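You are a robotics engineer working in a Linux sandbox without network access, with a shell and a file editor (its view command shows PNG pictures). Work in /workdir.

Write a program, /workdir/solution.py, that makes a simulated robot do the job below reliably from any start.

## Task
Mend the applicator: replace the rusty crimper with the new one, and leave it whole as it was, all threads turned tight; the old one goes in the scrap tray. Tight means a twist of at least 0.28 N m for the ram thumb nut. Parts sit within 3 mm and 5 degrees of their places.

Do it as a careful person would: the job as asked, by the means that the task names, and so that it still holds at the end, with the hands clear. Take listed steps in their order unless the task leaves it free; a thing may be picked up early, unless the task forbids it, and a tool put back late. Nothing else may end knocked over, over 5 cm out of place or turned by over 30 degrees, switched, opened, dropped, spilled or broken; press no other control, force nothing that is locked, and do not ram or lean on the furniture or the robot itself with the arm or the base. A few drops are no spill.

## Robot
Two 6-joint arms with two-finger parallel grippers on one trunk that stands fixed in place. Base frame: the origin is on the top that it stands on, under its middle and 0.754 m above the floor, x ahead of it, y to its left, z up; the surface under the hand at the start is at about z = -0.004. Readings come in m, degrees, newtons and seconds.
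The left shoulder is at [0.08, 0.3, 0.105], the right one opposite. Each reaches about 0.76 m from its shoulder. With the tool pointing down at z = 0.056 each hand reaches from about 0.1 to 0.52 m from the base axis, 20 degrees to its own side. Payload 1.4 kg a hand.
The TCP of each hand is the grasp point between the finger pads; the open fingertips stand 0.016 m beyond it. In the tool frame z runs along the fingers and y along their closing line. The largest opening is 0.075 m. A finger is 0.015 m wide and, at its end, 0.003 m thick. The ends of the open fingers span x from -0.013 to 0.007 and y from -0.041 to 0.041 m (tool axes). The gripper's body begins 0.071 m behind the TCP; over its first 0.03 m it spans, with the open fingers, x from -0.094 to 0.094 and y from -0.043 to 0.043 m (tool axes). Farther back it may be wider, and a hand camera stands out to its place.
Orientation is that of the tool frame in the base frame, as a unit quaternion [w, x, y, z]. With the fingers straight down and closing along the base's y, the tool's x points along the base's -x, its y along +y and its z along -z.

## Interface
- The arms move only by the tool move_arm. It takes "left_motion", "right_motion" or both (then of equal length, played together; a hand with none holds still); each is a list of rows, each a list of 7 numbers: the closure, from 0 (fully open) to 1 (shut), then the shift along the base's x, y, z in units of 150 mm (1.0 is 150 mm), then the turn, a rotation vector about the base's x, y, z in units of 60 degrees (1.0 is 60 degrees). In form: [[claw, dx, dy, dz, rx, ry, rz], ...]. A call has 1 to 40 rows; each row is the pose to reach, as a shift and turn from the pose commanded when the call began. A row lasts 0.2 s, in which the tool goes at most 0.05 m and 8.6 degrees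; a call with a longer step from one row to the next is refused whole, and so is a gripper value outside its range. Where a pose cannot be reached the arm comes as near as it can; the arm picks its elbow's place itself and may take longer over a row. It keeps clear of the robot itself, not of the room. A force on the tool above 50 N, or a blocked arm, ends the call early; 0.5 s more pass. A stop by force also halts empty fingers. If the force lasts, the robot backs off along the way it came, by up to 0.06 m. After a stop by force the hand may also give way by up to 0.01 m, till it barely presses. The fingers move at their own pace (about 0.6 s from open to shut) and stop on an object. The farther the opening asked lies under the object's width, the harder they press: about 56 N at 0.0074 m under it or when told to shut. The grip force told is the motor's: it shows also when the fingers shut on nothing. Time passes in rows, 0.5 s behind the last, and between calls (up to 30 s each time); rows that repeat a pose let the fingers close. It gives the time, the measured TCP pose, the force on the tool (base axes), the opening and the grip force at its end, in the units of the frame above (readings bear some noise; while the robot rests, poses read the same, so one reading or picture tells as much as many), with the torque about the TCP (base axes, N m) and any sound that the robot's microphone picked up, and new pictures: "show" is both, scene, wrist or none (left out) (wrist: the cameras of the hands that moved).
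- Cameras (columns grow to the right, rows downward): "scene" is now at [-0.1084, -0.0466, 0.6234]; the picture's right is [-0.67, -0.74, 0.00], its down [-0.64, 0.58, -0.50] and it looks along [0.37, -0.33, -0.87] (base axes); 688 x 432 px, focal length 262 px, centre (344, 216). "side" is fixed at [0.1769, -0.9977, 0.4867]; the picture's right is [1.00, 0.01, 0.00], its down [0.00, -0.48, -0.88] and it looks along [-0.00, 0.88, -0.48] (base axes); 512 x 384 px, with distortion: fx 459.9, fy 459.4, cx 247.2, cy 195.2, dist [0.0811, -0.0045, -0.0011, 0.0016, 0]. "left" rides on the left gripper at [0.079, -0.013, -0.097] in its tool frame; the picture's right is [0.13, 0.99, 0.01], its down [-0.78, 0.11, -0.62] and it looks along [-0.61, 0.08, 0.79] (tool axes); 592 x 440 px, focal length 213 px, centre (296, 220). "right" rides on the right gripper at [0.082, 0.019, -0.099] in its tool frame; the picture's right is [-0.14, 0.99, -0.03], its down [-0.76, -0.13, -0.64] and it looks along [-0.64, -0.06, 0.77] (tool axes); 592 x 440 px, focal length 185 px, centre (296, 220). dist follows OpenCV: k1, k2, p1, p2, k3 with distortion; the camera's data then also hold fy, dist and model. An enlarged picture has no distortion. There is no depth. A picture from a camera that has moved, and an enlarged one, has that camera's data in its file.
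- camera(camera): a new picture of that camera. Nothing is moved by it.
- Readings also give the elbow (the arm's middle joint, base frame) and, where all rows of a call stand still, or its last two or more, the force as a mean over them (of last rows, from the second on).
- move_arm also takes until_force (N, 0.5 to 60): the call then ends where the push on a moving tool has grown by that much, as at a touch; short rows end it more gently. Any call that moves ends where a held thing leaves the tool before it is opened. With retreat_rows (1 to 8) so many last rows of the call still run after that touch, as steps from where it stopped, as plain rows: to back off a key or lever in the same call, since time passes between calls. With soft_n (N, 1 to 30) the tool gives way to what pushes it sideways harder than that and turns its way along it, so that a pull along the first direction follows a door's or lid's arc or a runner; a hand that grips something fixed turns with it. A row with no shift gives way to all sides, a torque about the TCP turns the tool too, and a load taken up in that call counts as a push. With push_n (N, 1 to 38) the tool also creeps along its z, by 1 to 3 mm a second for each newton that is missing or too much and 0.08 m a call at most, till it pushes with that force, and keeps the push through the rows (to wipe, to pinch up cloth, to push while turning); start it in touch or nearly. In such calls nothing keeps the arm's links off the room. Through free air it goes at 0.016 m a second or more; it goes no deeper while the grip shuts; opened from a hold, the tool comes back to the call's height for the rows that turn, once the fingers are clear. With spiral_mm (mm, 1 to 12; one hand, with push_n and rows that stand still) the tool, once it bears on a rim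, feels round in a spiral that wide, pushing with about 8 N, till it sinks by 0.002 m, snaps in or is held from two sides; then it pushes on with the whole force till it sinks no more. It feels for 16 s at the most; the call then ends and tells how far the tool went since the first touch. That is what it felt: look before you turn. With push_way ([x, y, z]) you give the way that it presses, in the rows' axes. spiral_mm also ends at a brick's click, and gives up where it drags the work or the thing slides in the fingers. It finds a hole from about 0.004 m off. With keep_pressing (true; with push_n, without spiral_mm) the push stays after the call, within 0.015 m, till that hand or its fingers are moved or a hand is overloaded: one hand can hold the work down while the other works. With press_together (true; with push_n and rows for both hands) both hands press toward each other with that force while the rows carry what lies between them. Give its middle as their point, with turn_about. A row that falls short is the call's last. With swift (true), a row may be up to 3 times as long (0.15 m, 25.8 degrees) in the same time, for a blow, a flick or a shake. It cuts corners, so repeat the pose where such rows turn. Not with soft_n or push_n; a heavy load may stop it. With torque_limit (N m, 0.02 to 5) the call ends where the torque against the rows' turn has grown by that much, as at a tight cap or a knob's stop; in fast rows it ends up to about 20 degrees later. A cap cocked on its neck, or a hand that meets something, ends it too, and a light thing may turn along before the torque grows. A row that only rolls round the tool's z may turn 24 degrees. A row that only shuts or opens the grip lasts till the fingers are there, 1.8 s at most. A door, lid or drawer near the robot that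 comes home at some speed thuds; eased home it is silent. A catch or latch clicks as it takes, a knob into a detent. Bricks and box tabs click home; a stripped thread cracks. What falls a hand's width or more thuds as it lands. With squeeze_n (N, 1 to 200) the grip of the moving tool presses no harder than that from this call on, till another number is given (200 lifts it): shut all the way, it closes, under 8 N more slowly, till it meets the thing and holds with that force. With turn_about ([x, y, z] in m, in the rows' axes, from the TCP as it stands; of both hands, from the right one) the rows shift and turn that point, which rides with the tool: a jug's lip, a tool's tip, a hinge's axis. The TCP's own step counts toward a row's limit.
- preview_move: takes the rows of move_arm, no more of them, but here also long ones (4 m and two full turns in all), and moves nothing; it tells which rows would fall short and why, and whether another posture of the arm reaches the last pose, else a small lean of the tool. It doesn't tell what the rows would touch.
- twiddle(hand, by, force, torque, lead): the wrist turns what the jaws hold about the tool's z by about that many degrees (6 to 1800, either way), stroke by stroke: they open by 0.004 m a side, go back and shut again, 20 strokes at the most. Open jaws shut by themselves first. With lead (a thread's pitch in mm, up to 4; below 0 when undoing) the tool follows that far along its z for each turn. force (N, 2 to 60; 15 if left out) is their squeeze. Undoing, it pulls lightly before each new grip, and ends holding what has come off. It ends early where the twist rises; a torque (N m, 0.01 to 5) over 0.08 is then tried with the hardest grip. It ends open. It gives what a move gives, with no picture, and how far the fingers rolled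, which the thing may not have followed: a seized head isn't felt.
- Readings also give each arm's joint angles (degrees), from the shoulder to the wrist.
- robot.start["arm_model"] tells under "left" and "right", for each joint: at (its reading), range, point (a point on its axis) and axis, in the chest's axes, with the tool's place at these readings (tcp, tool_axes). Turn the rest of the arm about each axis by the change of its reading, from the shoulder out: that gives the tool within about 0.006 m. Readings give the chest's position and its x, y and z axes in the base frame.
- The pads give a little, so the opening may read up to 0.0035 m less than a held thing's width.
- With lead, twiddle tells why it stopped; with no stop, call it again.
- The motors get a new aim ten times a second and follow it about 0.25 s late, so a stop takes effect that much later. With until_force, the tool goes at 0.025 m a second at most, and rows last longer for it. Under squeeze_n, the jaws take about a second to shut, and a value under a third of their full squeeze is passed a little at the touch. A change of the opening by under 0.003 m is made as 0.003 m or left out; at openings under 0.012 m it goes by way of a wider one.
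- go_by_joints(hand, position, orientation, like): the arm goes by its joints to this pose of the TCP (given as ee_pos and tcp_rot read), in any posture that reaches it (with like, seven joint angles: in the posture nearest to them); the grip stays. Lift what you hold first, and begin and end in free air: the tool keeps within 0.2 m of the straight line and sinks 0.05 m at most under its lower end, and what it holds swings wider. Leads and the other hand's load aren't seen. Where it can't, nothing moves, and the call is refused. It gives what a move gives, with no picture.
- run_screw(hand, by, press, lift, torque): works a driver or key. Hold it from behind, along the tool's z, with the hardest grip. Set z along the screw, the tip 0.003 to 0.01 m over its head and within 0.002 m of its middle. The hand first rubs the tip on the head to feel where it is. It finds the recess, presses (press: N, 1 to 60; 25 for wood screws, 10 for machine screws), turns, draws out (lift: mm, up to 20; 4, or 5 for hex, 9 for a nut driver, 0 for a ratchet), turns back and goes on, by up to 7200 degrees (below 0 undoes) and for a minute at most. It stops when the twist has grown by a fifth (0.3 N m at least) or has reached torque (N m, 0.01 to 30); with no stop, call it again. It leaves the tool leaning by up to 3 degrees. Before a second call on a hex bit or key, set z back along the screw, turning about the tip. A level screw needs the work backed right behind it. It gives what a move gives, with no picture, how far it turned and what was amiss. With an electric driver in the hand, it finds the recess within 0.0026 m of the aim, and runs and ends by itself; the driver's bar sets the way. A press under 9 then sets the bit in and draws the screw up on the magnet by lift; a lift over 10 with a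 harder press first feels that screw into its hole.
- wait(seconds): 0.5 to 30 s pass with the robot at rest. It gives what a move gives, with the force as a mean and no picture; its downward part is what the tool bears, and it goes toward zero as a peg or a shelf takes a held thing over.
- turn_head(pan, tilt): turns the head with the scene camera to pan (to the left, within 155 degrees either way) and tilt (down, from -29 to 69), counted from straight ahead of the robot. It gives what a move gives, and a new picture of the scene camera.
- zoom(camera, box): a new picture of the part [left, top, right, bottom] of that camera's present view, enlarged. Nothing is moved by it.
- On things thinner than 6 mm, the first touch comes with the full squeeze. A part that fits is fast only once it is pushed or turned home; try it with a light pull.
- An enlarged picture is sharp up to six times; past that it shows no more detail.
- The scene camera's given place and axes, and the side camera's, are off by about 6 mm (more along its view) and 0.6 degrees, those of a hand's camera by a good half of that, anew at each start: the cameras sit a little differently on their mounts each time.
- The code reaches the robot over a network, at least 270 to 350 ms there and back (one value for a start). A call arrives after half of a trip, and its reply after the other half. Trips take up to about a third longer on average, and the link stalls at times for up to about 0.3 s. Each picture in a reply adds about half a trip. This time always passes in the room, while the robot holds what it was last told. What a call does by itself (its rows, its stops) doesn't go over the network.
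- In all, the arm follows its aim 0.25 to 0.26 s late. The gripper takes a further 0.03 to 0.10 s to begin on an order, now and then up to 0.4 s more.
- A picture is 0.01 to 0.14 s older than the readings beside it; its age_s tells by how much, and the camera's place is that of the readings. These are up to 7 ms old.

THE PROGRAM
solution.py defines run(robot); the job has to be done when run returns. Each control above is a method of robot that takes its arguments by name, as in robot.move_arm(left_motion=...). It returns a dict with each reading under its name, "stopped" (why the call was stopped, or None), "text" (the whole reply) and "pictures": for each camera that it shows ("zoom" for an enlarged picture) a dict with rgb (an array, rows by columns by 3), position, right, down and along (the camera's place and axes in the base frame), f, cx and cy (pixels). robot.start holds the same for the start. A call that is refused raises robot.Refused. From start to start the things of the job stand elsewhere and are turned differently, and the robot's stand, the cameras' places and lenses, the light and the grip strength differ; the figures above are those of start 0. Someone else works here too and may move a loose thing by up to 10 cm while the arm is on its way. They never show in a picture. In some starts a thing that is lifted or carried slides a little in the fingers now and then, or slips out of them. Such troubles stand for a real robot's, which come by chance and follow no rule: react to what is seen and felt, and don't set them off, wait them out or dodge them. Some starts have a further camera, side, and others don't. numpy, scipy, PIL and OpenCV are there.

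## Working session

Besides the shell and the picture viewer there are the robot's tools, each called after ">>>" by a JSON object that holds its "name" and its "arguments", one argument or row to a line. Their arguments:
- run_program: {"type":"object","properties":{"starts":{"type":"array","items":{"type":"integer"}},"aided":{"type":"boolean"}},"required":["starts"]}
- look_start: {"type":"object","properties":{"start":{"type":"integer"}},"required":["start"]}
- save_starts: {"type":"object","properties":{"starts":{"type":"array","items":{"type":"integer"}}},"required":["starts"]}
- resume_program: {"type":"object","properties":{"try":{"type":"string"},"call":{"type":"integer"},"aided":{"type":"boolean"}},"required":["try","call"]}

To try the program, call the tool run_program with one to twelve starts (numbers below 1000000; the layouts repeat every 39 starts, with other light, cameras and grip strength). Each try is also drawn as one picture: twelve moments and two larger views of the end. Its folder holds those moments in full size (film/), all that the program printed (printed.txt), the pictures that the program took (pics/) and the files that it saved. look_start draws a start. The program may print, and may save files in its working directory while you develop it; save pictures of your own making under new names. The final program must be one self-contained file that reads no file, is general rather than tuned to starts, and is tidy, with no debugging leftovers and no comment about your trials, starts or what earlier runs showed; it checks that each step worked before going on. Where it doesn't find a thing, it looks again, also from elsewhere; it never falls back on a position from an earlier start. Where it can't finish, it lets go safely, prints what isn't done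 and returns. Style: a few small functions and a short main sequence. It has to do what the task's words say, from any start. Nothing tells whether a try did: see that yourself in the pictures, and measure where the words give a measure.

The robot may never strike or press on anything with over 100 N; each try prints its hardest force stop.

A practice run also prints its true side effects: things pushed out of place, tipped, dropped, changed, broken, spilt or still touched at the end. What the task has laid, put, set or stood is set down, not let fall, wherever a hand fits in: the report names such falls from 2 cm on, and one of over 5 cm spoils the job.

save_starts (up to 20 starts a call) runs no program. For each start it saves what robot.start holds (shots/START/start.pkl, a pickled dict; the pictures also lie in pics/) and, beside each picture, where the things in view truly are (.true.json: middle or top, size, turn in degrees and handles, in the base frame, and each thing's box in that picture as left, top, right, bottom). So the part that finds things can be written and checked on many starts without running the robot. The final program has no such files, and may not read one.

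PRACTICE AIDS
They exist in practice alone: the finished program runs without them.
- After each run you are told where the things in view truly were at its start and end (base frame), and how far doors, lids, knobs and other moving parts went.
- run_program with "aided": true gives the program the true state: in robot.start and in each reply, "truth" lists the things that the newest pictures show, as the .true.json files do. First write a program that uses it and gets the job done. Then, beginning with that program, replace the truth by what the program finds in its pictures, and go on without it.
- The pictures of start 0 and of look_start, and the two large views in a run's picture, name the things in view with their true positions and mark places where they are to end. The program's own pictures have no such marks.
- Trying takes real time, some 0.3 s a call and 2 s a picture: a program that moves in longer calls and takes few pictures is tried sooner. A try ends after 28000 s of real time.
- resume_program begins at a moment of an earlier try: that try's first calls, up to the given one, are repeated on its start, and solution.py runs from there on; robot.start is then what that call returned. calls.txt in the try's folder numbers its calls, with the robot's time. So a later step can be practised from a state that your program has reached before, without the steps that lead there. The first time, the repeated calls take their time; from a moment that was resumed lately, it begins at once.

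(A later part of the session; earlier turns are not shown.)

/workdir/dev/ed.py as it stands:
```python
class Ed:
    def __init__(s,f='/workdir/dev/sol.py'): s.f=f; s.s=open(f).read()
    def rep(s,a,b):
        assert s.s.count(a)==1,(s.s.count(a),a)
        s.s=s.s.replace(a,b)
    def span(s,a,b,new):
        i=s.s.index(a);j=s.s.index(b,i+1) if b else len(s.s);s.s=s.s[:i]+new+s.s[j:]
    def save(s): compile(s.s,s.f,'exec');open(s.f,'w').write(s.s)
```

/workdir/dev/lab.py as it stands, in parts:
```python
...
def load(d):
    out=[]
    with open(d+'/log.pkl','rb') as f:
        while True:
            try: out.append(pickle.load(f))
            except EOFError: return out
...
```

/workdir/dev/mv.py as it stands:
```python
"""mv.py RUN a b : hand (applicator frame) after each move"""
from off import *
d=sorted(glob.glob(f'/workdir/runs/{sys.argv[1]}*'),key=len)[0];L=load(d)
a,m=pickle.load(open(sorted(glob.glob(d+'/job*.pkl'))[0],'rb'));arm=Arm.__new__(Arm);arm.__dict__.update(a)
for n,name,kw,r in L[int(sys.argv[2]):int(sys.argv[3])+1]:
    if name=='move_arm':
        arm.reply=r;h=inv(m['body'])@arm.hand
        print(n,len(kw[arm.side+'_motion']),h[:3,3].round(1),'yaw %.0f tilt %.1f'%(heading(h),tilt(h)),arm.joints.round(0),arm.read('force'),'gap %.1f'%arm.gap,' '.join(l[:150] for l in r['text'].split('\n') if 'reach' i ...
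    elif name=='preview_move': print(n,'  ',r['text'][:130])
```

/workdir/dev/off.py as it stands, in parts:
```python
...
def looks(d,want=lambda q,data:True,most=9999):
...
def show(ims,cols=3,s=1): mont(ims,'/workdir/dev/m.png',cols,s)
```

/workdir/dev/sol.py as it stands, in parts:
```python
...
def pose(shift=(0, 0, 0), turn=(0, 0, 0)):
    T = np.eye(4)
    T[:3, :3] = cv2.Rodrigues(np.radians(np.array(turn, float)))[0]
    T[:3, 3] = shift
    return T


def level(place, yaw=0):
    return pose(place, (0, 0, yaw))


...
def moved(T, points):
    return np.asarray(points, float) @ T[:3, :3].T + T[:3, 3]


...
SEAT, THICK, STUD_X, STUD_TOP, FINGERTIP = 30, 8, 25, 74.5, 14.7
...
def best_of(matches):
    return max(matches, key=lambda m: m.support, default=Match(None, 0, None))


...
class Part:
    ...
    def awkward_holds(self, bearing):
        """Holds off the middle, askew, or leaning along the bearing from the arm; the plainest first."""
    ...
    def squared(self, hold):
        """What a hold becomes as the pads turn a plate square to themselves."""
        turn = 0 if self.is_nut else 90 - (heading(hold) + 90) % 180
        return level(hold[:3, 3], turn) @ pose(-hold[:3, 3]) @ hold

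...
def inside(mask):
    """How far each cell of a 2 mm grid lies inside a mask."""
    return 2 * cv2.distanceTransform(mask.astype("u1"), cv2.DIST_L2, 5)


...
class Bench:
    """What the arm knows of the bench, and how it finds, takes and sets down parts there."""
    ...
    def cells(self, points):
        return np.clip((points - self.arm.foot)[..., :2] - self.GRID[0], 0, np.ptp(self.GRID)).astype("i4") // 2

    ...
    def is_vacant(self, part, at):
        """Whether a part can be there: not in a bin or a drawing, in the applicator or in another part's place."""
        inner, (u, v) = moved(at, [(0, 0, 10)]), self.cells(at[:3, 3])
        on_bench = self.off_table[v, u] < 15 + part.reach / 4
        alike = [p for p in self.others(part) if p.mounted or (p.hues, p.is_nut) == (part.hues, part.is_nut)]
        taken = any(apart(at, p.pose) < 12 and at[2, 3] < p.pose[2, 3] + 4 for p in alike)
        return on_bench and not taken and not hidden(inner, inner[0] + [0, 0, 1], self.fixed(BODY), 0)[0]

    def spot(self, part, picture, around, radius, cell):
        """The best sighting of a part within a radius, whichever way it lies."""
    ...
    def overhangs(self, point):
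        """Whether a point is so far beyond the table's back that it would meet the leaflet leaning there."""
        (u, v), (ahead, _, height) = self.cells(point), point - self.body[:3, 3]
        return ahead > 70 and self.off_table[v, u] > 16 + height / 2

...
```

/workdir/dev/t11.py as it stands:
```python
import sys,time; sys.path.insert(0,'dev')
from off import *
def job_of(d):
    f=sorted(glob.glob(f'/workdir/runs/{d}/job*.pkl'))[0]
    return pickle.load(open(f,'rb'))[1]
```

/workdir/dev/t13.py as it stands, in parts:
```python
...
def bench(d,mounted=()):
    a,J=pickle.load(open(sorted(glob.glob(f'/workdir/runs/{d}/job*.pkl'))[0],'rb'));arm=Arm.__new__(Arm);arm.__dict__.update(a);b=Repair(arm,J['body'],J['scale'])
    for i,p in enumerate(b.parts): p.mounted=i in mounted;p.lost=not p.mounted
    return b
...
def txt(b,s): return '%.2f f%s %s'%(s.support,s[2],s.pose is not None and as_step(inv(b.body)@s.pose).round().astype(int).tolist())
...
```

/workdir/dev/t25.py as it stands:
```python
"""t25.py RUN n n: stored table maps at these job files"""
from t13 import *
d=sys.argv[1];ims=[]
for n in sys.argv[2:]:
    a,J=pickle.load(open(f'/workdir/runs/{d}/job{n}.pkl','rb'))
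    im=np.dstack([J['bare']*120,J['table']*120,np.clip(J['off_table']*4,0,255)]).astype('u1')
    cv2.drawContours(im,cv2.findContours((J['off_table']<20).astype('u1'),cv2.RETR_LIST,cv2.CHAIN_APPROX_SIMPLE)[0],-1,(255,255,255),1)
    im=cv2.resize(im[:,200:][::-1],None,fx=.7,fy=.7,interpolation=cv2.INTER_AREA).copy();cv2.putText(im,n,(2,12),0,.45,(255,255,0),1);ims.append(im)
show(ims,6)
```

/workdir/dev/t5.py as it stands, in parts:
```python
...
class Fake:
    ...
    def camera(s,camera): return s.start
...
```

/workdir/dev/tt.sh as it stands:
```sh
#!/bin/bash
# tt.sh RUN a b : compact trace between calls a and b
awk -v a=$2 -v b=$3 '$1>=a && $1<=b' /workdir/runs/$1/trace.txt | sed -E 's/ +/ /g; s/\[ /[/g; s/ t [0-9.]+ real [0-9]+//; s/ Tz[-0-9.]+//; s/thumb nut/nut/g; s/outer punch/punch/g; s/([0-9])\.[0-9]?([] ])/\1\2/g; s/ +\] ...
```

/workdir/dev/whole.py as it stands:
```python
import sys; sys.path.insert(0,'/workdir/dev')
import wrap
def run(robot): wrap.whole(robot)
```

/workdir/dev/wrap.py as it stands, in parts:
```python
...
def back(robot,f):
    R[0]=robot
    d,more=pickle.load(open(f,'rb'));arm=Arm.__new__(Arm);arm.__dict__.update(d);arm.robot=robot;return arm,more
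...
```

View /workdir/dev/m.png

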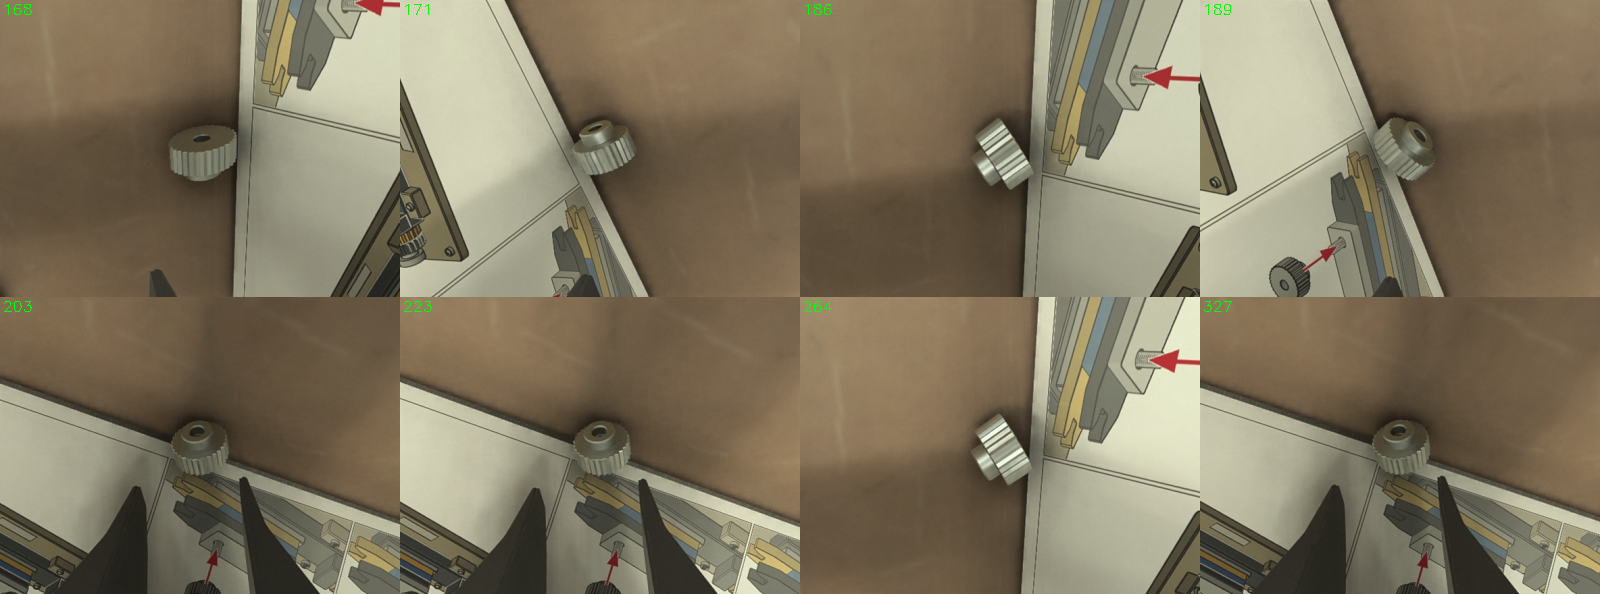

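```bash
cd /workdir; grep -n -i "force" runs/031_start1020/trace.txt | cut -c1-170 | head; dev/tt.sh 031_start1020 1063 1200 | grep -v 'r72\|> find\|free_place\|confirm\|> fetch\|!! fetch' | head -50
```

```text
181: 451     follow  stopped in row 1 (right hand): the force on the tool passed its limit at 50 N (the readings are from after the stop); the commanded pose is now the m
182: 454     follow  stopped in row 1 (right hand): the force on the tool passed its limit at 50 N (the readings are from after the stop); the commanded pose is now the m
1063 follow stopped in row 5 (right hand): the held thing left the tool; the commanded pose is now the measured one
1065 RESULT ['b1063:FAIL the blue spacer is not between the fingers']
1065 > withdraw
```

```bash
cd /workdir; dev/tt.sh 031_start1020 425 460 | grep -v 'r72\|> find\|free_place\|confirm\|> fetch\|!! fetch' | head -30; cd dev; python mv.py 031_start1020 444 456 | cut -c1-150
```

```text
 426 spot nut r40 0.80 face 1 [-5 158 1 0 0 117]
 427 choose_hold nut [-7 2 19] yaw -179 tilt 15.0
 427 > turn_over nut
 444 spot nut r40 0.82 face 1 [-4 159 1 0 -0 118]
 449 settle [0 0 1 -0 -0 0] F[-3 0 2] gap40.0
 451 follow stopped in row 1 (right hand): the force on the tool passed its limit at 50 N (the readings are from after the stop); 
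 454 follow stopped in row 1 (right hand): the force on the tool passed its limit at 50 N (the readings are from after the stop); 
 455 !! close_on nut the nut is not between the fingers
 455 !! turn_over nut the nut is not between the fingers
 460 spot nut r40 0.78 face 1 [-4 161 1 0 -0 116]
445 4 [ -3.3 150.1  34. ] yaw -61 tilt 15.2 [  3.  14. 109.  39.  91. -33.] [0.6 0.3 2. ] gap 40.0 
446 14 [ -2.  150.   35.1] yaw -61 tilt 14.9 [  2.  15. 108.  39.  91. -33.] [-0.3  1.2  1.7] gap 40.0 
447 14 [ -1.7 150.5  34.3] yaw -61 tilt 15.2 [  3.  15. 109.  39.  92. -33.] [-4.7 -0.4  0.9] gap 40.0 
448 14 [ -2.5 151.   34.3] yaw -61 tilt 15.1 [  3.  15. 108.  39.  92. -33.] [-1.4  0.9  2.5] gap 40.0 
449 14 [ -3.4 151.4  34. ] yaw -61 tilt 15.3 [  3.  15. 108.  39.  92. -33.] [-3.9  0.3  2.2] gap 40.0 
450 8 [ -1.7 152.2  31.8] yaw -61 tilt 15.6 [  3.  15. 109.  38.  92. -33.] [-7.3  0.8 13.6] gap 39.6 
451 2 [ -1.1 152.6  32. ] yaw -61 tilt 15.8 [  3.  15. 109.  37.  92. -33.] [0.6 0.6 1.2] gap 31.3 stopped in row 1 (right hand): the force on the too
452 8 [ -2.8 154.7  29. ] yaw -61 tilt 16.6 [  3.  15. 110.  36.  92. -33.] [-7.6 -0.7 10.3] gap 28.4 
453 2 [ -2.  155.   31.6] yaw -61 tilt 16.8 [  3.  14. 110.  36.  92. -33.] [-2.8 -0.4  9.4] gap 22.0 
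454 2 [ -1.9 153.5  31.8] yaw -61 tilt 16.4 [  3.  14. 110.  37.  92. -33.] [-2.4  0.1  0. ] gap 39.2 stopped in row 1 (right hand): the force on the 
455 5 [ -2.3 155.3  54.2] yaw -61 tilt 16.5 [  3.  13. 106.  42.  92. -33.] [ 0.8  0.2 -1.8] gap 40.0 
456 29 [ -0.9  80.6 125.9] yaw 175 tilt 0.5 [-11.   3. 101.  73.  92.  76.] [-1.1  0.8 -0.6] gap 40.0 
```

```bash
cd /workdir; grep body runs/031_start1021/trace.txt | head -1; dev/tt.sh 031_start1021 648 1400 | grep 'DROP\|confirm.*True\|!! \(push\|take\|close\|settle\|find\|set_\|release\)\|choose_hold.*yaw\|close_on\|> push' -B0 | head -60; echo;  dev/tt.sh 031_start1021 648 1400 | grep -B1 'confirm.*True' | grep spot | head -30
```

```text
  26 right body [ 277.8 -332.9   -5.2] -84.3 k 0.934 off [-0.   0.1  0.7 -3.5 -0.6  1. ] stand [-0.1 -1.1] sag [0.5 2.1]
 649 DROPPED punch 69
--
 659 confirm punch True
--
 662 > push punch
--
 682 confirm punch True
--
 684 > push punch
--
 704 confirm punch True
--
 706 > push punch
--
 723 confirm punch True
--
 725 > push punch
 734 !! settle the hand did not get to its place
 734 !! push punch the hand did not get to its place
--
 742 confirm punch True
--
 744 > push punch
--
 761 confirm punch True
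--
 763 > push punch
--
 780 confirm punch True
--
 782 > push punch
--
 799 confirm punch True
--
 801 > push punch
--
 818 confirm punch True
--
 820 > push punch
--
 842 confirm punch True
--
 847 choose_hold punch [0 0 16] yaw 0 tilt 0.0
 857 choose_hold punch [-1 2 16] yaw -179 tilt 8.0
 857 > push punch
--
 880 confirm punch True
--
 882 > push punch
--
 901 confirm punch True
--
 903 > push punch
--
 952 confirm punch True
--
 954 > push punch
 956 !! push punch the punch is out of reach
--
 963 confirm punch True

 659 spot punch r40 0.90 face 0 [-102 203 1 -61 -0 8]
 682 spot punch r40 0.90 face 0 [-54 209 10 -51 -6 -3]
 704 spot punch r40 0.90 face 0 [91 219 3 3 -68 -161]
 723 spot punch r40 0.67 face 0 [-122 200 3 -61 -0 4]
 742 spot punch r40 0.86 face 0 [-60 222 22 -57 4 13]
 761 spot punch r40 0.86 face 0 [-64 221 24 -57 4 13]
 780 spot punch r40 0.82 face 0 [-51 228 13 -11 81 150]
 799 spot punch r40 0.82 face 0 [-41 229 13 -9 83 151]
 818 spot punch r40 0.79 face 0 [-60 226 15 -8 83 153]
 842 spot punch r40 0.86 face 0 [134 77 0 0 0 -62]
 880 spot punch r40 0.90 face 0 [-78 232 7 -48 -1 4]
 901 spot punch r40 0.84 face 0 [-70 227 14 -57 4 12]
 952 spot punch r40 0.90 face 0 [68 250 -0 -41 -3 -2]
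 963 spot punch r40 0.74 face 0 [-164 246 18 -46 4 -4]
 982 spot punch r40 0.85 face 0 [-166 216 17 -52 1 7]
1001 spot punch r40 0.89 face 0 [-48 221 25 -57 6 17]
1020 spot punch r40 0.78 face 0 [-172 233 -0 -53 -2 1]
1039 spot punch r40 0.89 face 0 [-62 221 24 -57 4 12]
1060 spot punch r40 0.80 face 0 [-47 226 17 -11 81 149]
1094 spot punch r40 0.92 face 0 [157 37 -0 0 0 -57]
1136 spot punch r40 0.92 face 0 [177 4 -0 0 0 -52]
1202 spot punch r40 0.90 face 0 [-73 231 19 -47 -2 1]
1226 spot punch r40 0.67 face 0 [-63 245 23 -48 2 -7]
1247 spot punch r40 0.86 face 0 [-49 225 20 -11 81 149]
1268 spot punch r40 0.81 face 0 [-58 229 13 -10 81 150]
1304 spot punch r40 0.79 face 0 [-62 226 17 -9 82 151]
1331 spot punch r40 0.65 face 0 [161 376 -0 0 -0 157]
1345 spot punch r40 0.90 face 0 [-72 232 18 -47 -2 0]
1381 spot punch r40 0.72 face 0 [-111 255 8 9 68 150]
```

```bash
cd /workdir/dev; cp sol.py sol_v9.py; cat > e4.py <<'E'
from ed import Ed
e=Ed()
e.rep('''    def from_above(self, frame, grid):''','''    def looks_onto(self, frame):
        """Whether a frame's x-y plane is seen from above, and not nearly edge on."""
        eye = moved(inv(frame), self.camera[:3, 3])
        return eye[2] > .38 * norm(eye)

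    def from_above(self, frame, grid):''')
e.rep('''best_of(m for m in matches if self.is_vacant(part, m.pose))''','''best_of(m for m in matches if picture.looks_onto(m.pose) and self.is_vacant(part, m.pose))''')
e.span('''    def awkward_holds(self, bearing):''','''    def squared(self, hold):''','''    def awkward_holds(self, bearing):
        """Holds off the middle, askew, or leaning along the bearing from the arm; the plainest first."""
        def axis(hold):
            across = inv(self.pose)[:3, :3] @ level((0, 0, 0), bearing)[:3, 1]
            return hold[:3, 1] * np.sign(hold[:3, 1] @ across) if self.is_nut else across

        ways = product([0] if self.is_nut else (0, 25, -22, 45), (0, 8, -15, 15, -30), (0, 20, -20, 45, -45))
        holds = [pose((x, 0, abs(lean) / 20), axis(hold) * lean) @ level((0, 0, 0), skew) @ hold
                 for x, lean, skew in sorted(ways, key=lambda way: np.abs(way) @ [.4, 2, .7])
                 if abs(skew) / 2 - 33 < x < self.reach - 8 - abs(skew) / 2 for hold in self.holds()]
        return [hold for hold in holds if abs(hold[2, 1]) < .15]

''')
e.rep('''widest = [(x, 0, -71) for x in (-94, 94)] + [(0, side * (opening / 2 + 4), FINGERTIP) for side in (-1, 1)]
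        if any(self.overhangs(point) for point in moved(hand, widest)):''','''tips = [(0, side * (opening / 2 + 4), FINGERTIP) for side in (-1, 1)]
        if any(self.overhangs(point) for point in moved(hand, [*tips, *product((-94, 94), (-20, 20), [-71])])):''')
e.save()
E
python e4.py; cat > t26.py <<'E'
from t13 import *
for d,i,ns in (('031_start1019',2,{527:(-67,190),528:(-67,190),551:(177,187),554:(177,187),671:(-71,195),693:(-163,197)}),('031_start1021',3,{659:(-102,203),682:(-54,209),704:(91,219),742:(-60,222),780:(-51,228),842:(134,77),1331:(161,376)})):
    b=bench(d,range(i+1,6));b.is_vacant=lambda *a:True
    for p in looks(d,lambda q,c:q['n'] in ns,99):
        part=b.parts[i];part.pose=b.body@pose((*ns[p.n],5))
        print(d,p.n,txt(b,b.spot(part,p,part.pose[:3,3],40,1.2)))
E
python t26.py
```

```text
031_start1019 527 0.62 f1 [-97, 244, 1, 0, 0, -80]
031_start1019 528 0.54 f1 [-94, 227, 1, 0, 0, -82]
031_start1019 551 0.00 fNone False
031_start1019 554 0.00 fNone False
031_start1019 671 0.68 f1 [-104, 243, 1, 0, 0, -83]
031_start1019 693 0.54 f0 [-127, 231, -2, 0, 0, -14]
031_start1021 659 0.42 f0 [-78, 218, 6, 0, 0, 2]
031_start1021 682 0.54 f0 [-58, 223, 9, 0, 0, -9]
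031_start1021 704 0.00 fNone False
031_start1021 742 0.55 f0 [-55, 262, 0, 0, 0, -10]
031_start1021 780 0.49 f0 [-56, 262, -1, 0, 0, -11]
031_start1021 842 0.86 f0 [135, 78, 1, 0, 0, -62]
031_start1021 1331 0.61 f1 [163, 409, 1, 0, 0, -100]
```

```bash
cd /workdir; cp dev/whole.py solution.py
```

```text
(no output)
```

>>> {"name": "run_program", "arguments": {
  "starts": [212,233,204,222,224,196,232,229],
  "aided": true
}}

```text
start 212: the program ran to its end; ended at 402 s after 160 calls; force stops 0; side effects: none; picture: runs/032_start212/film.png
truly, at the start (base frame, m): crimper middle [0.153, 0.237, 0.015], turned -113.0 degrees; blue spacer middle [0.25, 0.332, 0.041], turned -92.0 degrees; outer punch middle [0.25, 0.317, 0.05], turned -92.0 degrees; clamp plate middle [0.25, 0.332, 0.058], turned -92.0 degrees; ram thumb nut middle [0.251, 0.358, 0.072], turned -147.0 degrees; ram thumb nut middle [0.249, 0.306, 0.071], turned 1.0 degrees; rusty crimper middle [0.249, 0.314, 0.033], turned -92.0 degrees; scrap tray top [0.34, 0.529, 0.001], turned -75.0 degrees; leaflet middle [0.526, 0.327, 0.122], turned -86.0 degrees; anvils bin middle [0.612, -0.311, 0.062], turned -91.0 degrees; scrap tray middle [0.34, 0.529, 0.01], turned -75.0 degrees; crimper rest middle [0.164, 0.232, 0.004], turned -80.0 degrees; dowels bin middle [0.618, -0.149, 0.062], turned -92.0 degrees; spacers bin middle [0.624, 0.013, 0.062], turned -93.0 degrees; guides bin middle [0.646, 0.624, 0.062], turned -93.0 degrees
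truly, at the end (base frame, m): crimper middle [0.153, 0.237, 0.015], turned -113.0 degrees; blue spacer middle [0.25, 0.332, 0.041], turned -92.0 degrees; outer punch middle [0.25, 0.317, 0.05], turned -92.0 degrees; clamp plate middle [0.25, 0.332, 0.058], turned -92.0 degrees; ram thumb nut middle [0.251, 0.358, 0.072], turned -147.0 degrees; ram thumb nut middle [0.249, 0.306, 0.071], turned 1.0 degrees; rusty crimper middle [0.249, 0.314, 0.033], turned -92.0 degrees; scrap tray top [0.34, 0.529, 0.001], turned -75.0 degrees; scrap tray middle [0.34, 0.529, 0.01], turned -75.0 degrees; anvils bin middle [0.612, -0.311, 0.062], turned -91.0 degrees; dowels bin middle [0.618, -0.149, 0.062], turned -92.0 degrees; crimper rest middle [0.164, 0.232, 0.004], turned -80.0 degrees; leaflet middle [0.526, 0.327, 0.122], turned -86.0 degrees; spacers bin middle [0.624, 0.013, 0.062], turned -93.0 degrees
The repair is not finished: the new crimper was not found.
real 499

start 233: the program ran to its end; ended at 315 s after 124 calls; force stops 0; side effects: none; picture: runs/032_start233/film.png
truly, at the start (base frame, m): crimper middle [0.13, 0.173, 0.014], turned -89.0 degrees; blue spacer middle [0.247, 0.341, 0.038], turned -92.0 degrees; outer punch middle [0.246, 0.327, 0.046], turned -92.0 degrees; clamp plate middle [0.247, 0.341, 0.054], turned -92.0 degrees; ram thumb nut middle [0.247, 0.366, 0.066], turned -119.0 degrees; ram thumb nut middle [0.246, 0.316, 0.067], turned 113.0 degrees; rusty crimper middle [0.246, 0.324, 0.03], turned -92.0 degrees; scrap tray top [0.292, 0.621, 0.0], turned -106.0 degrees; leaflet middle [0.516, 0.332, 0.129], turned -93.0 degrees; anvils bin middle [0.609, -0.302, 0.054], turned -91.0 degrees; dowels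 bin middle [0.615, -0.14, 0.054], turned -92.0 degrees; crimper rest middle [0.118, 0.178, 0.003], turned -90.0 degrees; scrap tray middle [0.292, 0.621, 0.011], turned -106.0 degrees; spacers bin middle [0.62, 0.022, 0.054], turned -93.0 degrees; guides bin middle [0.642, 0.633, 0.054], turned -93.0 degrees
truly, at the end (base frame, m): crimper middle [0.13, 0.173, 0.014], turned -89.0 degrees; blue spacer middle [0.247, 0.341, 0.038], turned -92.0 degrees; outer punch middle [0.246, 0.327, 0.046], turned -92.0 degrees; clamp plate middle [0.247, 0.341, 0.054], turned -92.0 degrees; ram thumb nut middle [0.247, 0.366, 0.066], turned -119.0 degrees; ram thumb nut middle [0.246, 0.316, 0.067], turned 113.0 degrees; rusty crimper middle [0.246, 0.324, 0.03], turned -92.0 degrees; scrap tray top [0.292, 0.621, 0.0], turned -106.0 degrees; anvils bin middle [0.609, -0.302, 0.054], turned -91.0 degrees; scrap tray middle [0.292, 0.621, 0.011], turned -106.0 degrees; dowels bin middle [0.615, -0.14, 0.054], turned -92.0 degrees; crimper rest middle [0.118, 0.178, 0.003], turned -90.0 degrees; leaflet middle [0.516, 0.332, 0.129], turned -93.0 degrees; spacers bin middle [0.62, 0.022, 0.054], turned -93.0 degrees
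The repair is not finished: the new crimper was not found.
real 398

start 204: the program ran to its end; ended at 1269 s after 563 calls; force stops 0; side effects: none; picture: runs/032_start204/film.png
truly, at the start (base frame, m): crimper middle [0.144, 0.194, 0.009], turned 91.0 degrees; blue spacer middle [0.235, 0.342, 0.033], turned -89.0 degrees; outer punch middle [0.235, 0.328, 0.041], turned -89.0 degrees; clamp plate middle [0.235, 0.342, 0.049], turned -89.0 degrees; ram thumb nut middle [0.235, 0.366, 0.06], turned 6.0 degrees; ram thumb nut middle [0.236, 0.317, 0.06], turned 51.0 degrees; rusty crimper middle [0.235, 0.325, 0.026], turned -89.0 degrees; scrap tray top [0.163, 0.658, -0.003], turned -142.0 degrees; leaflet middle [0.504, 0.348, 0.132], turned -89.0 degrees; anvils bin middle [0.635, -0.28, 0.057], turned -88.0 degrees; crimper rest middle [0.149, 0.19, -0.001], turned -89.0 degrees; dowels bin middle [0.631, -0.118, 0.057], turned -88.0 degrees; spacers bin middle [0.627, 0.044, 0.057], turned -89.0 degrees; guides bin middle [0.613, 0.656, 0.057], turned -89.0 degrees; scrap tray middle [0.163, 0.658, 0.008], turned -142.0 degrees
truly, at the end (base frame, m): crimper middle [0.235, 0.325, 0.026], turned -88.0 degrees; blue spacer middle [0.235, 0.342, 0.033], turned -89.0 degrees; outer punch middle [0.235, 0.329, 0.041], turned -88.0 degrees; clamp plate middle [0.236, 0.342, 0.049], turned -89.0 degrees; ram thumb nut middle [0.235, 0.366, 0.06], turned -104.0 degrees; ram thumb nut middle [0.236, 0.317, 0.06], turned -56.0 degrees; rusty crimper middle [0.165, 0.653, 0.001], turned 38.0 degrees; scrap tray top [0.163, 0.658, -0.003], turned -142.0 degrees; scrap tray middle [0.163, 0.658, 0.008], turned -142.0 degrees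; anvils bin middle [0.635, -0.28, 0.057], turned -88.0 degrees; dowels bin middle [0.631, -0.118, 0.057], turned -88.0 degrees; crimper rest middle [0.145, 0.19, -0.001], turned -91.0 degrees; leaflet middle [0.504, 0.348, 0.132], turned -89.0 degrees; spacers bin middle [0.627, 0.044, 0.057], turned -89.0 degrees
The applicator is mended.
real 936

start 222: the program ran to its end; ended at 1169 s after 525 calls; force stops 0; side effects: none; picture: runs/032_start222/film.png
truly, at the start (base frame, m): crimper middle [0.109, 0.14, 0.013], turned -104.0 degrees; blue spacer middle [0.249, 0.317, 0.036], turned -96.0 degrees; outer punch middle [0.248, 0.304, 0.044], turned -96.0 degrees; clamp plate middle [0.249, 0.317, 0.051], turned -96.0 degrees; ram thumb nut middle [0.252, 0.341, 0.063], turned -131.0 degrees; ram thumb nut middle [0.247, 0.294, 0.062], turned -96.0 degrees; rusty crimper middle [0.248, 0.301, 0.028], turned -96.0 degrees; scrap tray top [0.163, 0.457, 0.0], turned -129.0 degrees; leaflet middle [0.516, 0.288, 0.127], turned -96.0 degrees; anvils bin middle [0.564, -0.351, 0.058], turned -95.0 degrees; dowels bin middle [0.581, -0.19, 0.058], turned -96.0 degrees; scrap tray middle [0.163, 0.457, 0.011], turned -129.0 degrees; crimper rest middle [0.115, 0.135, 0.002], turned -75.0 degrees; spacers bin middle [0.599, -0.029, 0.058], turned -97.0 degrees; guides bin middle [0.665, 0.579, 0.058], turned -97.0 degrees
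truly, at the end (base frame, m): crimper middle [0.248, 0.302, 0.028], turned -96.0 degrees; blue spacer middle [0.249, 0.318, 0.036], turned -96.0 degrees; outer punch middle [0.248, 0.305, 0.044], turned -96.0 degrees; clamp plate middle [0.249, 0.318, 0.051], turned -96.0 degrees; ram thumb nut middle [0.252, 0.341, 0.062], turned -125.0 degrees; ram thumb nut middle [0.247, 0.294, 0.062], turned -8.0 degrees; rusty crimper middle [0.164, 0.455, 0.004], turned 51.0 degrees; scrap tray top [0.163, 0.457, 0.0], turned -129.0 degrees; scrap tray middle [0.163, 0.457, 0.011], turned -129.0 degrees; anvils bin middle [0.564, -0.351, 0.058], turned -95.0 degrees; dowels bin middle [0.581, -0.19, 0.058], turned -96.0 degrees; spacers bin middle [0.599, -0.029, 0.058], turned -97.0 degrees; crimper rest middle [0.115, 0.135, 0.002], turned -75.0 degrees; leaflet middle [0.516, 0.288, 0.127], turned -96.0 degrees
The applicator is mended.
real 942

start 224: the program ran to its end; ended at 1501 s after 657 calls; force stops 0; side effects: none; picture: runs/032_start224/film.png
truly, at the start (base frame, m): crimper middle [0.05, 0.136, 0.009], turned -71.0 degrees; blue spacer middle [0.216, 0.221, 0.037], turned -89.0 degrees; outer punch middle [0.216, 0.206, 0.045], turned -89.0 degrees; clamp plate middle [0.216, 0.221, 0.054], turned -89.0 degrees; ram thumb nut middle [0.215, 0.248, 0.069], turned 0.0 degrees; ram thumb nut middle [0.216, 0.194, 0.068], turned 165.0 degrees; rusty crimper middle [0.216, 0.203, 0.028], turned -89.0 degrees; scrap tray top [0.11, 0.484, -0.004], turned -141.0 degrees; leaflet middle [0.488, 0.233, 0.122], turned -86.0 degrees; dowels bin middle [0.612, -0.236, 0.051], turned -88.0 degrees; anvils bin middle [0.616, -0.398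, 0.051], turned -88.0 degrees; scrap tray middle [0.11, 0.484, 0.006], turned -141.0 degrees; spacers bin middle [0.608, -0.075, 0.051], turned -89.0 degrees; crimper rest middle [0.049, 0.14, -0.002], turned -71.0 degrees; guides bin middle [0.593, 0.537, 0.051], turned -89.0 degrees
truly, at the end (base frame, m): crimper middle [0.217, 0.204, 0.028], turned -88.0 degrees; blue spacer middle [0.216, 0.221, 0.037], turned -89.0 degrees; outer punch middle [0.216, 0.207, 0.045], turned -88.0 degrees; clamp plate middle [0.216, 0.222, 0.054], turned -88.0 degrees; ram thumb nut middle [0.215, 0.248, 0.066], turned -169.0 degrees; ram thumb nut middle [0.216, 0.194, 0.066], turned -138.0 degrees; rusty crimper middle [0.11, 0.482, 0.0], turned 39.0 degrees; scrap tray top [0.11, 0.484, -0.004], turned -141.0 degrees; dowels bin middle [0.612, -0.236, 0.051], turned -88.0 degrees; scrap tray middle [0.11, 0.484, 0.006], turned -141.0 degrees; leaflet middle [0.488, 0.233, 0.122], turned -86.0 degrees; anvils bin middle [0.616, -0.398, 0.051], turned -88.0 degrees; spacers bin middle [0.608, -0.075, 0.051], turned -89.0 degrees; crimper rest middle [0.048, 0.142, -0.002], turned -71.0 degrees; guides bin middle [0.593, 0.537, 0.051], turned -89.0 degrees
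The applicator is mended.
real 1205

start 196: the program ran to its end; ended at 1230 s after 510 calls; force stops 0; side effects: none; picture: runs/032_start196/film.png
truly, at the start (base frame, m): crimper middle [0.331, -0.053, 0.012], turned 66.0 degrees; blue spacer middle [0.253, 0.201, 0.039], turned -96.0 degrees; outer punch middle [0.252, 0.187, 0.047], turned -96.0 degrees; clamp plate middle [0.253, 0.201, 0.055], turned -96.0 degrees; ram thumb nut middle [0.255, 0.227, 0.068], turned -73.0 degrees; ram thumb nut middle [0.25, 0.175, 0.067], turned -96.0 degrees; rusty crimper middle [0.251, 0.184, 0.031], turned -96.0 degrees; scrap tray top [0.266, 0.465, 0.0], turned -135.0 degrees; leaflet middle [0.54, 0.169, 0.125], turned -98.0 degrees; dowels bin middle [0.59, -0.302, 0.06], turned -95.0 degrees; scrap tray middle [0.266, 0.465, 0.011], turned -135.0 degrees; anvils bin middle [0.575, -0.463, 0.06], turned -95.0 degrees; crimper rest middle [0.33, -0.061, 0.002], turned -120.0 degrees; spacers bin middle [0.606, -0.141, 0.06], turned -96.0 degrees; guides bin middle [0.666, 0.468, 0.06], turned -96.0 degrees
truly, at the end (base frame, m): crimper middle [0.252, 0.184, 0.031], turned -95.0 degrees; blue spacer middle [0.253, 0.201, 0.039], turned -96.0 degrees; outer punch middle [0.251, 0.187, 0.047], turned -95.0 degrees; clamp plate middle [0.253, 0.201, 0.055], turned -95.0 degrees; ram thumb nut middle [0.255, 0.227, 0.067], turned -53.0 degrees; ram thumb nut middle [0.25, 0.175, 0.067], turned 11.0 degrees; rusty crimper middle [0.262, 0.459, 0.004], turned 45.0 degrees; scrap tray top [0.266, 0.465, 0.0], turned -135.0 degrees; scrap tray middle [0.266, 0.465, 0.011], turned -135.0 degrees; dowels bin middle [0.59, -0.302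, 0.06], turned -95.0 degrees; anvils bin middle [0.575, -0.463, 0.06], turned -95.0 degrees; crimper rest middle [0.33, -0.061, 0.002], turned -120.0 degrees; spacers bin middle [0.606, -0.141, 0.06], turned -96.0 degrees; leaflet middle [0.54, 0.169, 0.125], turned -98.0 degrees; guides bin middle [0.666, 0.468, 0.06], turned -96.0 degrees
The applicator is mended.
real 925

start 232: the program ran to its end; ended at 1312 s after 560 calls; force stops 0; side effects: none; picture: runs/032_start232/film.png
truly, at the start (base frame, m): crimper middle [0.146, -0.471, 0.015], turned -81.0 degrees; blue spacer middle [0.245, -0.328, 0.044], turned -92.0 degrees; outer punch middle [0.244, -0.343, 0.052], turned -92.0 degrees; clamp plate middle [0.245, -0.328, 0.061], turned -92.0 degrees; ram thumb nut middle [0.246, -0.301, 0.074], turned 63.0 degrees; ram thumb nut middle [0.244, -0.355, 0.075], turned 176.0 degrees; rusty crimper middle [0.244, -0.346, 0.035], turned -92.0 degrees; scrap tray top [0.124, -0.033, 0.003], turned -86.0 degrees; leaflet middle [0.425, -0.329, 0.122], turned -92.0 degrees; crimper rest middle [0.16, -0.473, 0.005], turned -72.0 degrees; shims bin middle [0.651, 0.29, 0.062], turned -92.0 degrees; pawls bin middle [0.646, 0.128, 0.062], turned -93.0 degrees; scrap tray middle [0.124, -0.033, 0.014], turned -86.0 degrees; washers bin middle [0.661, 0.599, 0.062], turned -91.0 degrees; guides bin middle [0.64, -0.034, 0.062], turned -92.0 degrees
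truly, at the end (base frame, m): crimper middle [0.244, -0.346, 0.035], turned -92.0 degrees; blue spacer middle [0.245, -0.329, 0.044], turned -92.0 degrees; outer punch middle [0.245, -0.343, 0.052], turned -92.0 degrees; clamp plate middle [0.245, -0.329, 0.061], turned -92.0 degrees; ram thumb nut middle [0.246, -0.301, 0.073], turned 8.0 degrees; ram thumb nut middle [0.244, -0.355, 0.073], turned 179.0 degrees; rusty crimper middle [0.124, -0.034, 0.007], turned 93.0 degrees; scrap tray top [0.124, -0.033, 0.003], turned -86.0 degrees; scrap tray middle [0.124, -0.033, 0.014], turned -86.0 degrees; leaflet middle [0.425, -0.329, 0.122], turned -92.0 degrees; shims bin middle [0.651, 0.29, 0.062], turned -92.0 degrees; pawls bin middle [0.646, 0.128, 0.062], turned -93.0 degrees; crimper rest middle [0.156, -0.474, 0.005], turned -69.0 degrees; washers bin middle [0.661, 0.599, 0.062], turned -91.0 degrees; guides bin middle [0.64, -0.034, 0.062], turned -92.0 degrees
The applicator is mended.
real 1013

start 229: the program ran to its end; ended at 1353 s after 604 calls; force stops 0; side effects: none; picture: runs/032_start229/film.png
truly, at the start (base frame, m): crimper middle [0.212, 0.073, 0.007], turned -99.0 degrees; blue spacer middle [0.245, 0.334, 0.03], turned -92.0 degrees; outer punch middle [0.245, 0.321, 0.037], turned -92.0 degrees; clamp plate middle [0.245, 0.334, 0.045], turned -92.0 degrees; ram thumb nut middle [0.246, 0.358, 0.057], turned -164.0 degrees; ram thumb nut middle [0.244, 0.31, 0.056], turned -92.0 degrees; rusty crimper middle [0.244, 0.318, 0.022], turned -92.0 degrees; scrap tray top [0.174, 0.554, -0.006], turned -125.0 degrees; leaflet middle [0.447, 0.329, 0.119], turned -92.0 degrees; anvils bin middle [0.61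, -0.308, 0.048], turned -91.0 degrees; crimper rest middle [0.21, 0.087, -0.003], turned -91.0 degrees; dowels bin middle [0.615, -0.147, 0.048], turned -91.0 degrees; scrap tray middle [0.174, 0.554, 0.004], turned -125.0 degrees; spacers bin middle [0.62, 0.015, 0.048], turned -92.0 degrees
truly, at the end (base frame, m): crimper middle [0.244, 0.318, 0.022], turned -92.0 degrees; blue spacer middle [0.245, 0.334, 0.03], turned -92.0 degrees; outer punch middle [0.245, 0.321, 0.037], turned -91.0 degrees; clamp plate middle [0.245, 0.333, 0.045], turned -92.0 degrees; ram thumb nut middle [0.246, 0.358, 0.056], turned -105.0 degrees; ram thumb nut middle [0.244, 0.31, 0.056], turned -69.0 degrees; rusty crimper middle [0.178, 0.553, -0.002], turned 55.0 degrees; scrap tray top [0.174, 0.554, -0.006], turned -125.0 degrees; scrap tray middle [0.174, 0.554, 0.004], turned -125.0 degrees; anvils bin middle [0.61, -0.308, 0.048], turned -91.0 degrees; dowels bin middle [0.615, -0.147, 0.048], turned -91.0 degrees; leaflet middle [0.447, 0.329, 0.119], turned -92.0 degrees; spacers bin middle [0.62, 0.015, 0.048], turned -92.0 degrees; crimper rest middle [0.21, 0.087, -0.003], turned -91.0 degrees
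The applicator is mended.
real 1023
```

```bash
cd /workdir; dev/tt.sh 032_start212 26 60 | head -20; ls runs/032_start212/*.pkl runs/032_start233/*.pkl; cd dev; python t25.py 032_start212 $(ls ../runs/032_start212/job*.pkl | sed 's/.*job//; s/.pkl//' | sort -n | tail -1); cp m.png m1.png;  python t25.py 032_start233 $(ls ../runs/032_start233/job*.pkl | sed 's/.*job//; s/.pkl//' | sort -n | tail -1); python -c "
import cv2,numpy as np
cv2.imwrite('m.png',np.hstack([cv2.imread('m1.png')[:,:280],cv2.imread('m.png')[:,:280]]))"
```

```text
 26 left body [238 333 -1] -91 k 1.059 off [-0 0 0 1 0 -0] stand [-0 -1] sag [2 3]
 26 > find new crimper
 29 spot new crimper r72 0.57 face 1 [80 -71 1 0 -0 -21]
 30 spot new crimper r40 0.00 face None None
 30 confirm new crimper False
 35 spot new crimper r72 0.57 face 0 [167 202 -0 0 -0 -174]
 35 spot new crimper r72 0.59 face 1 [207 223 1 -0 -0 86]
 36 spot new crimper r40 0.00 face None None
 36 confirm new crimper False
 37 spot new crimper r40 0.00 face None None
 37 confirm new crimper False
 38 spot new crimper r72 0.50 face 0 [492 -206 14 -0 0 76]
 39 spot new crimper r40 0.40 face 0 [509 -220 9 9 11 90]
 39 confirm new crimper False
 40 spot new crimper r72 0.55 face 0 [-7 192 2 0 -0 162]
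 40 spot new crimper r72 0.55 face 0 [167 201 0 0 -0 -173]
 40 spot new crimper r72 0.54 face 1 [207 222 1 -0 -0 86]
 40 spot new crimper r72 0.57 face 0 [66 19 38 -8 -7 -176]
 40 spot new crimper r72 0.64 face 0 [70 12 54 -8 -15 -176]
 41 spot new crimper r40 0.50 face 0 [97 -11 50 -0 -0 -87]
runs/032_start212/job159.pkl
runs/032_start212/job26.pkl
runs/032_start212/log.pkl
runs/032_start212/looks.pkl
runs/032_start233/job123.pkl
runs/032_start233/job26.pkl
runs/032_start233/log.pkl
runs/032_start233/looks.pkl
```

View /workdir/dev/m.png

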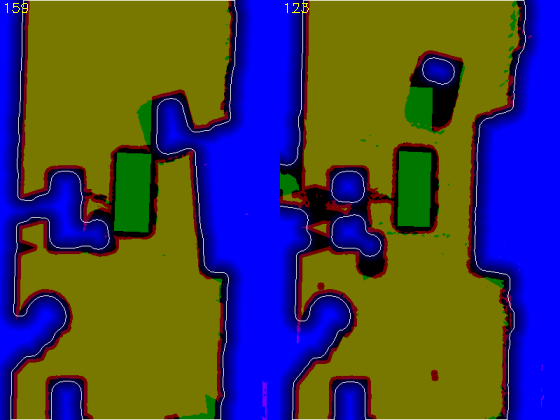

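```bash
cd /workdir/dev; cat > e5.py <<'E'
from ed import Ed
e=Ed()
e.rep('''"""Note for each cell of the grid how far the table is bare all round it, and how far it is off the table."""''','''"""Note for each cell of the grid how far the table is bare all round it, and how far it is past its back."""''')
e.span('''        grown = inside(self.table == 0) < 50''','''    def is_vacant''','''        grown = inside(self.table == 0) < 80    # shrunk back, this takes in the things on the table
        self.off_table = inside(inside(grown) < 80) * (self.GRID > self.body[0, 3] - self.arm.foot[0] + 70)

''')
e.rep('''        (u, v), (ahead, _, height) = self.cells(point), point - self.body[:3, 3]
        return ahead > 70 and self.off_table[v, u] > 16 + height / 2''','''        u, v = self.cells(point)
        return self.off_table[v, u] > 16 + (point[2] - self.body[2, 3]) / 2''')
e.save()
E
python e5.py; cat > t27.py <<'E'
from t13 import *
ims=[]
for d in sorted(glob.glob('/workdir/runs/03[12]_*')):
    f=max(glob.glob(d+'/job*.pkl'),key=lambda s:int(s.split('job')[-1][:-4]) if int(s.split('job')[-1][:-4])<170 else -1);a,J=pickle.load(open(f,'rb'))
    off=inside(inside(inside(J['table']==0)<80)<80)*(Bench.GRID>J['body'][0,3]-a['foot'][0]+70)
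    im=np.dstack([J['bare']*120,J['table']*120,np.clip(off*4,0,255)]).astype('u1')
    cv2.drawContours(im,cv2.findContours((off<20).astype('u1'),cv2.RETR_LIST,cv2.CHAIN_APPROX_SIMPLE)[0],-1,(255,255,255),2)
    im=cv2.resize(im[:,220:][::-1],None,fx=.5,fy=.5,interpolation=cv2.INTER_AREA).copy();cv2.putText(im,d.split('start')[-1],(2,12),0,.45,(255,255,0),1);ims.append(im)
show(ims,6)
E
python t27.py
```

```text
(no output)
```

View /workdir/dev/m.png

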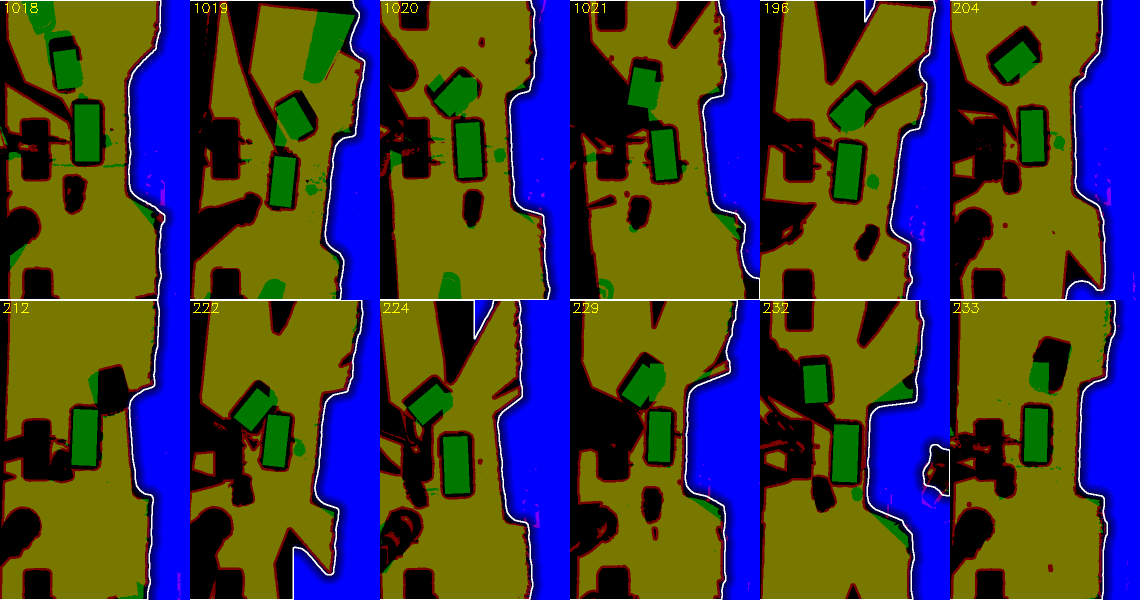

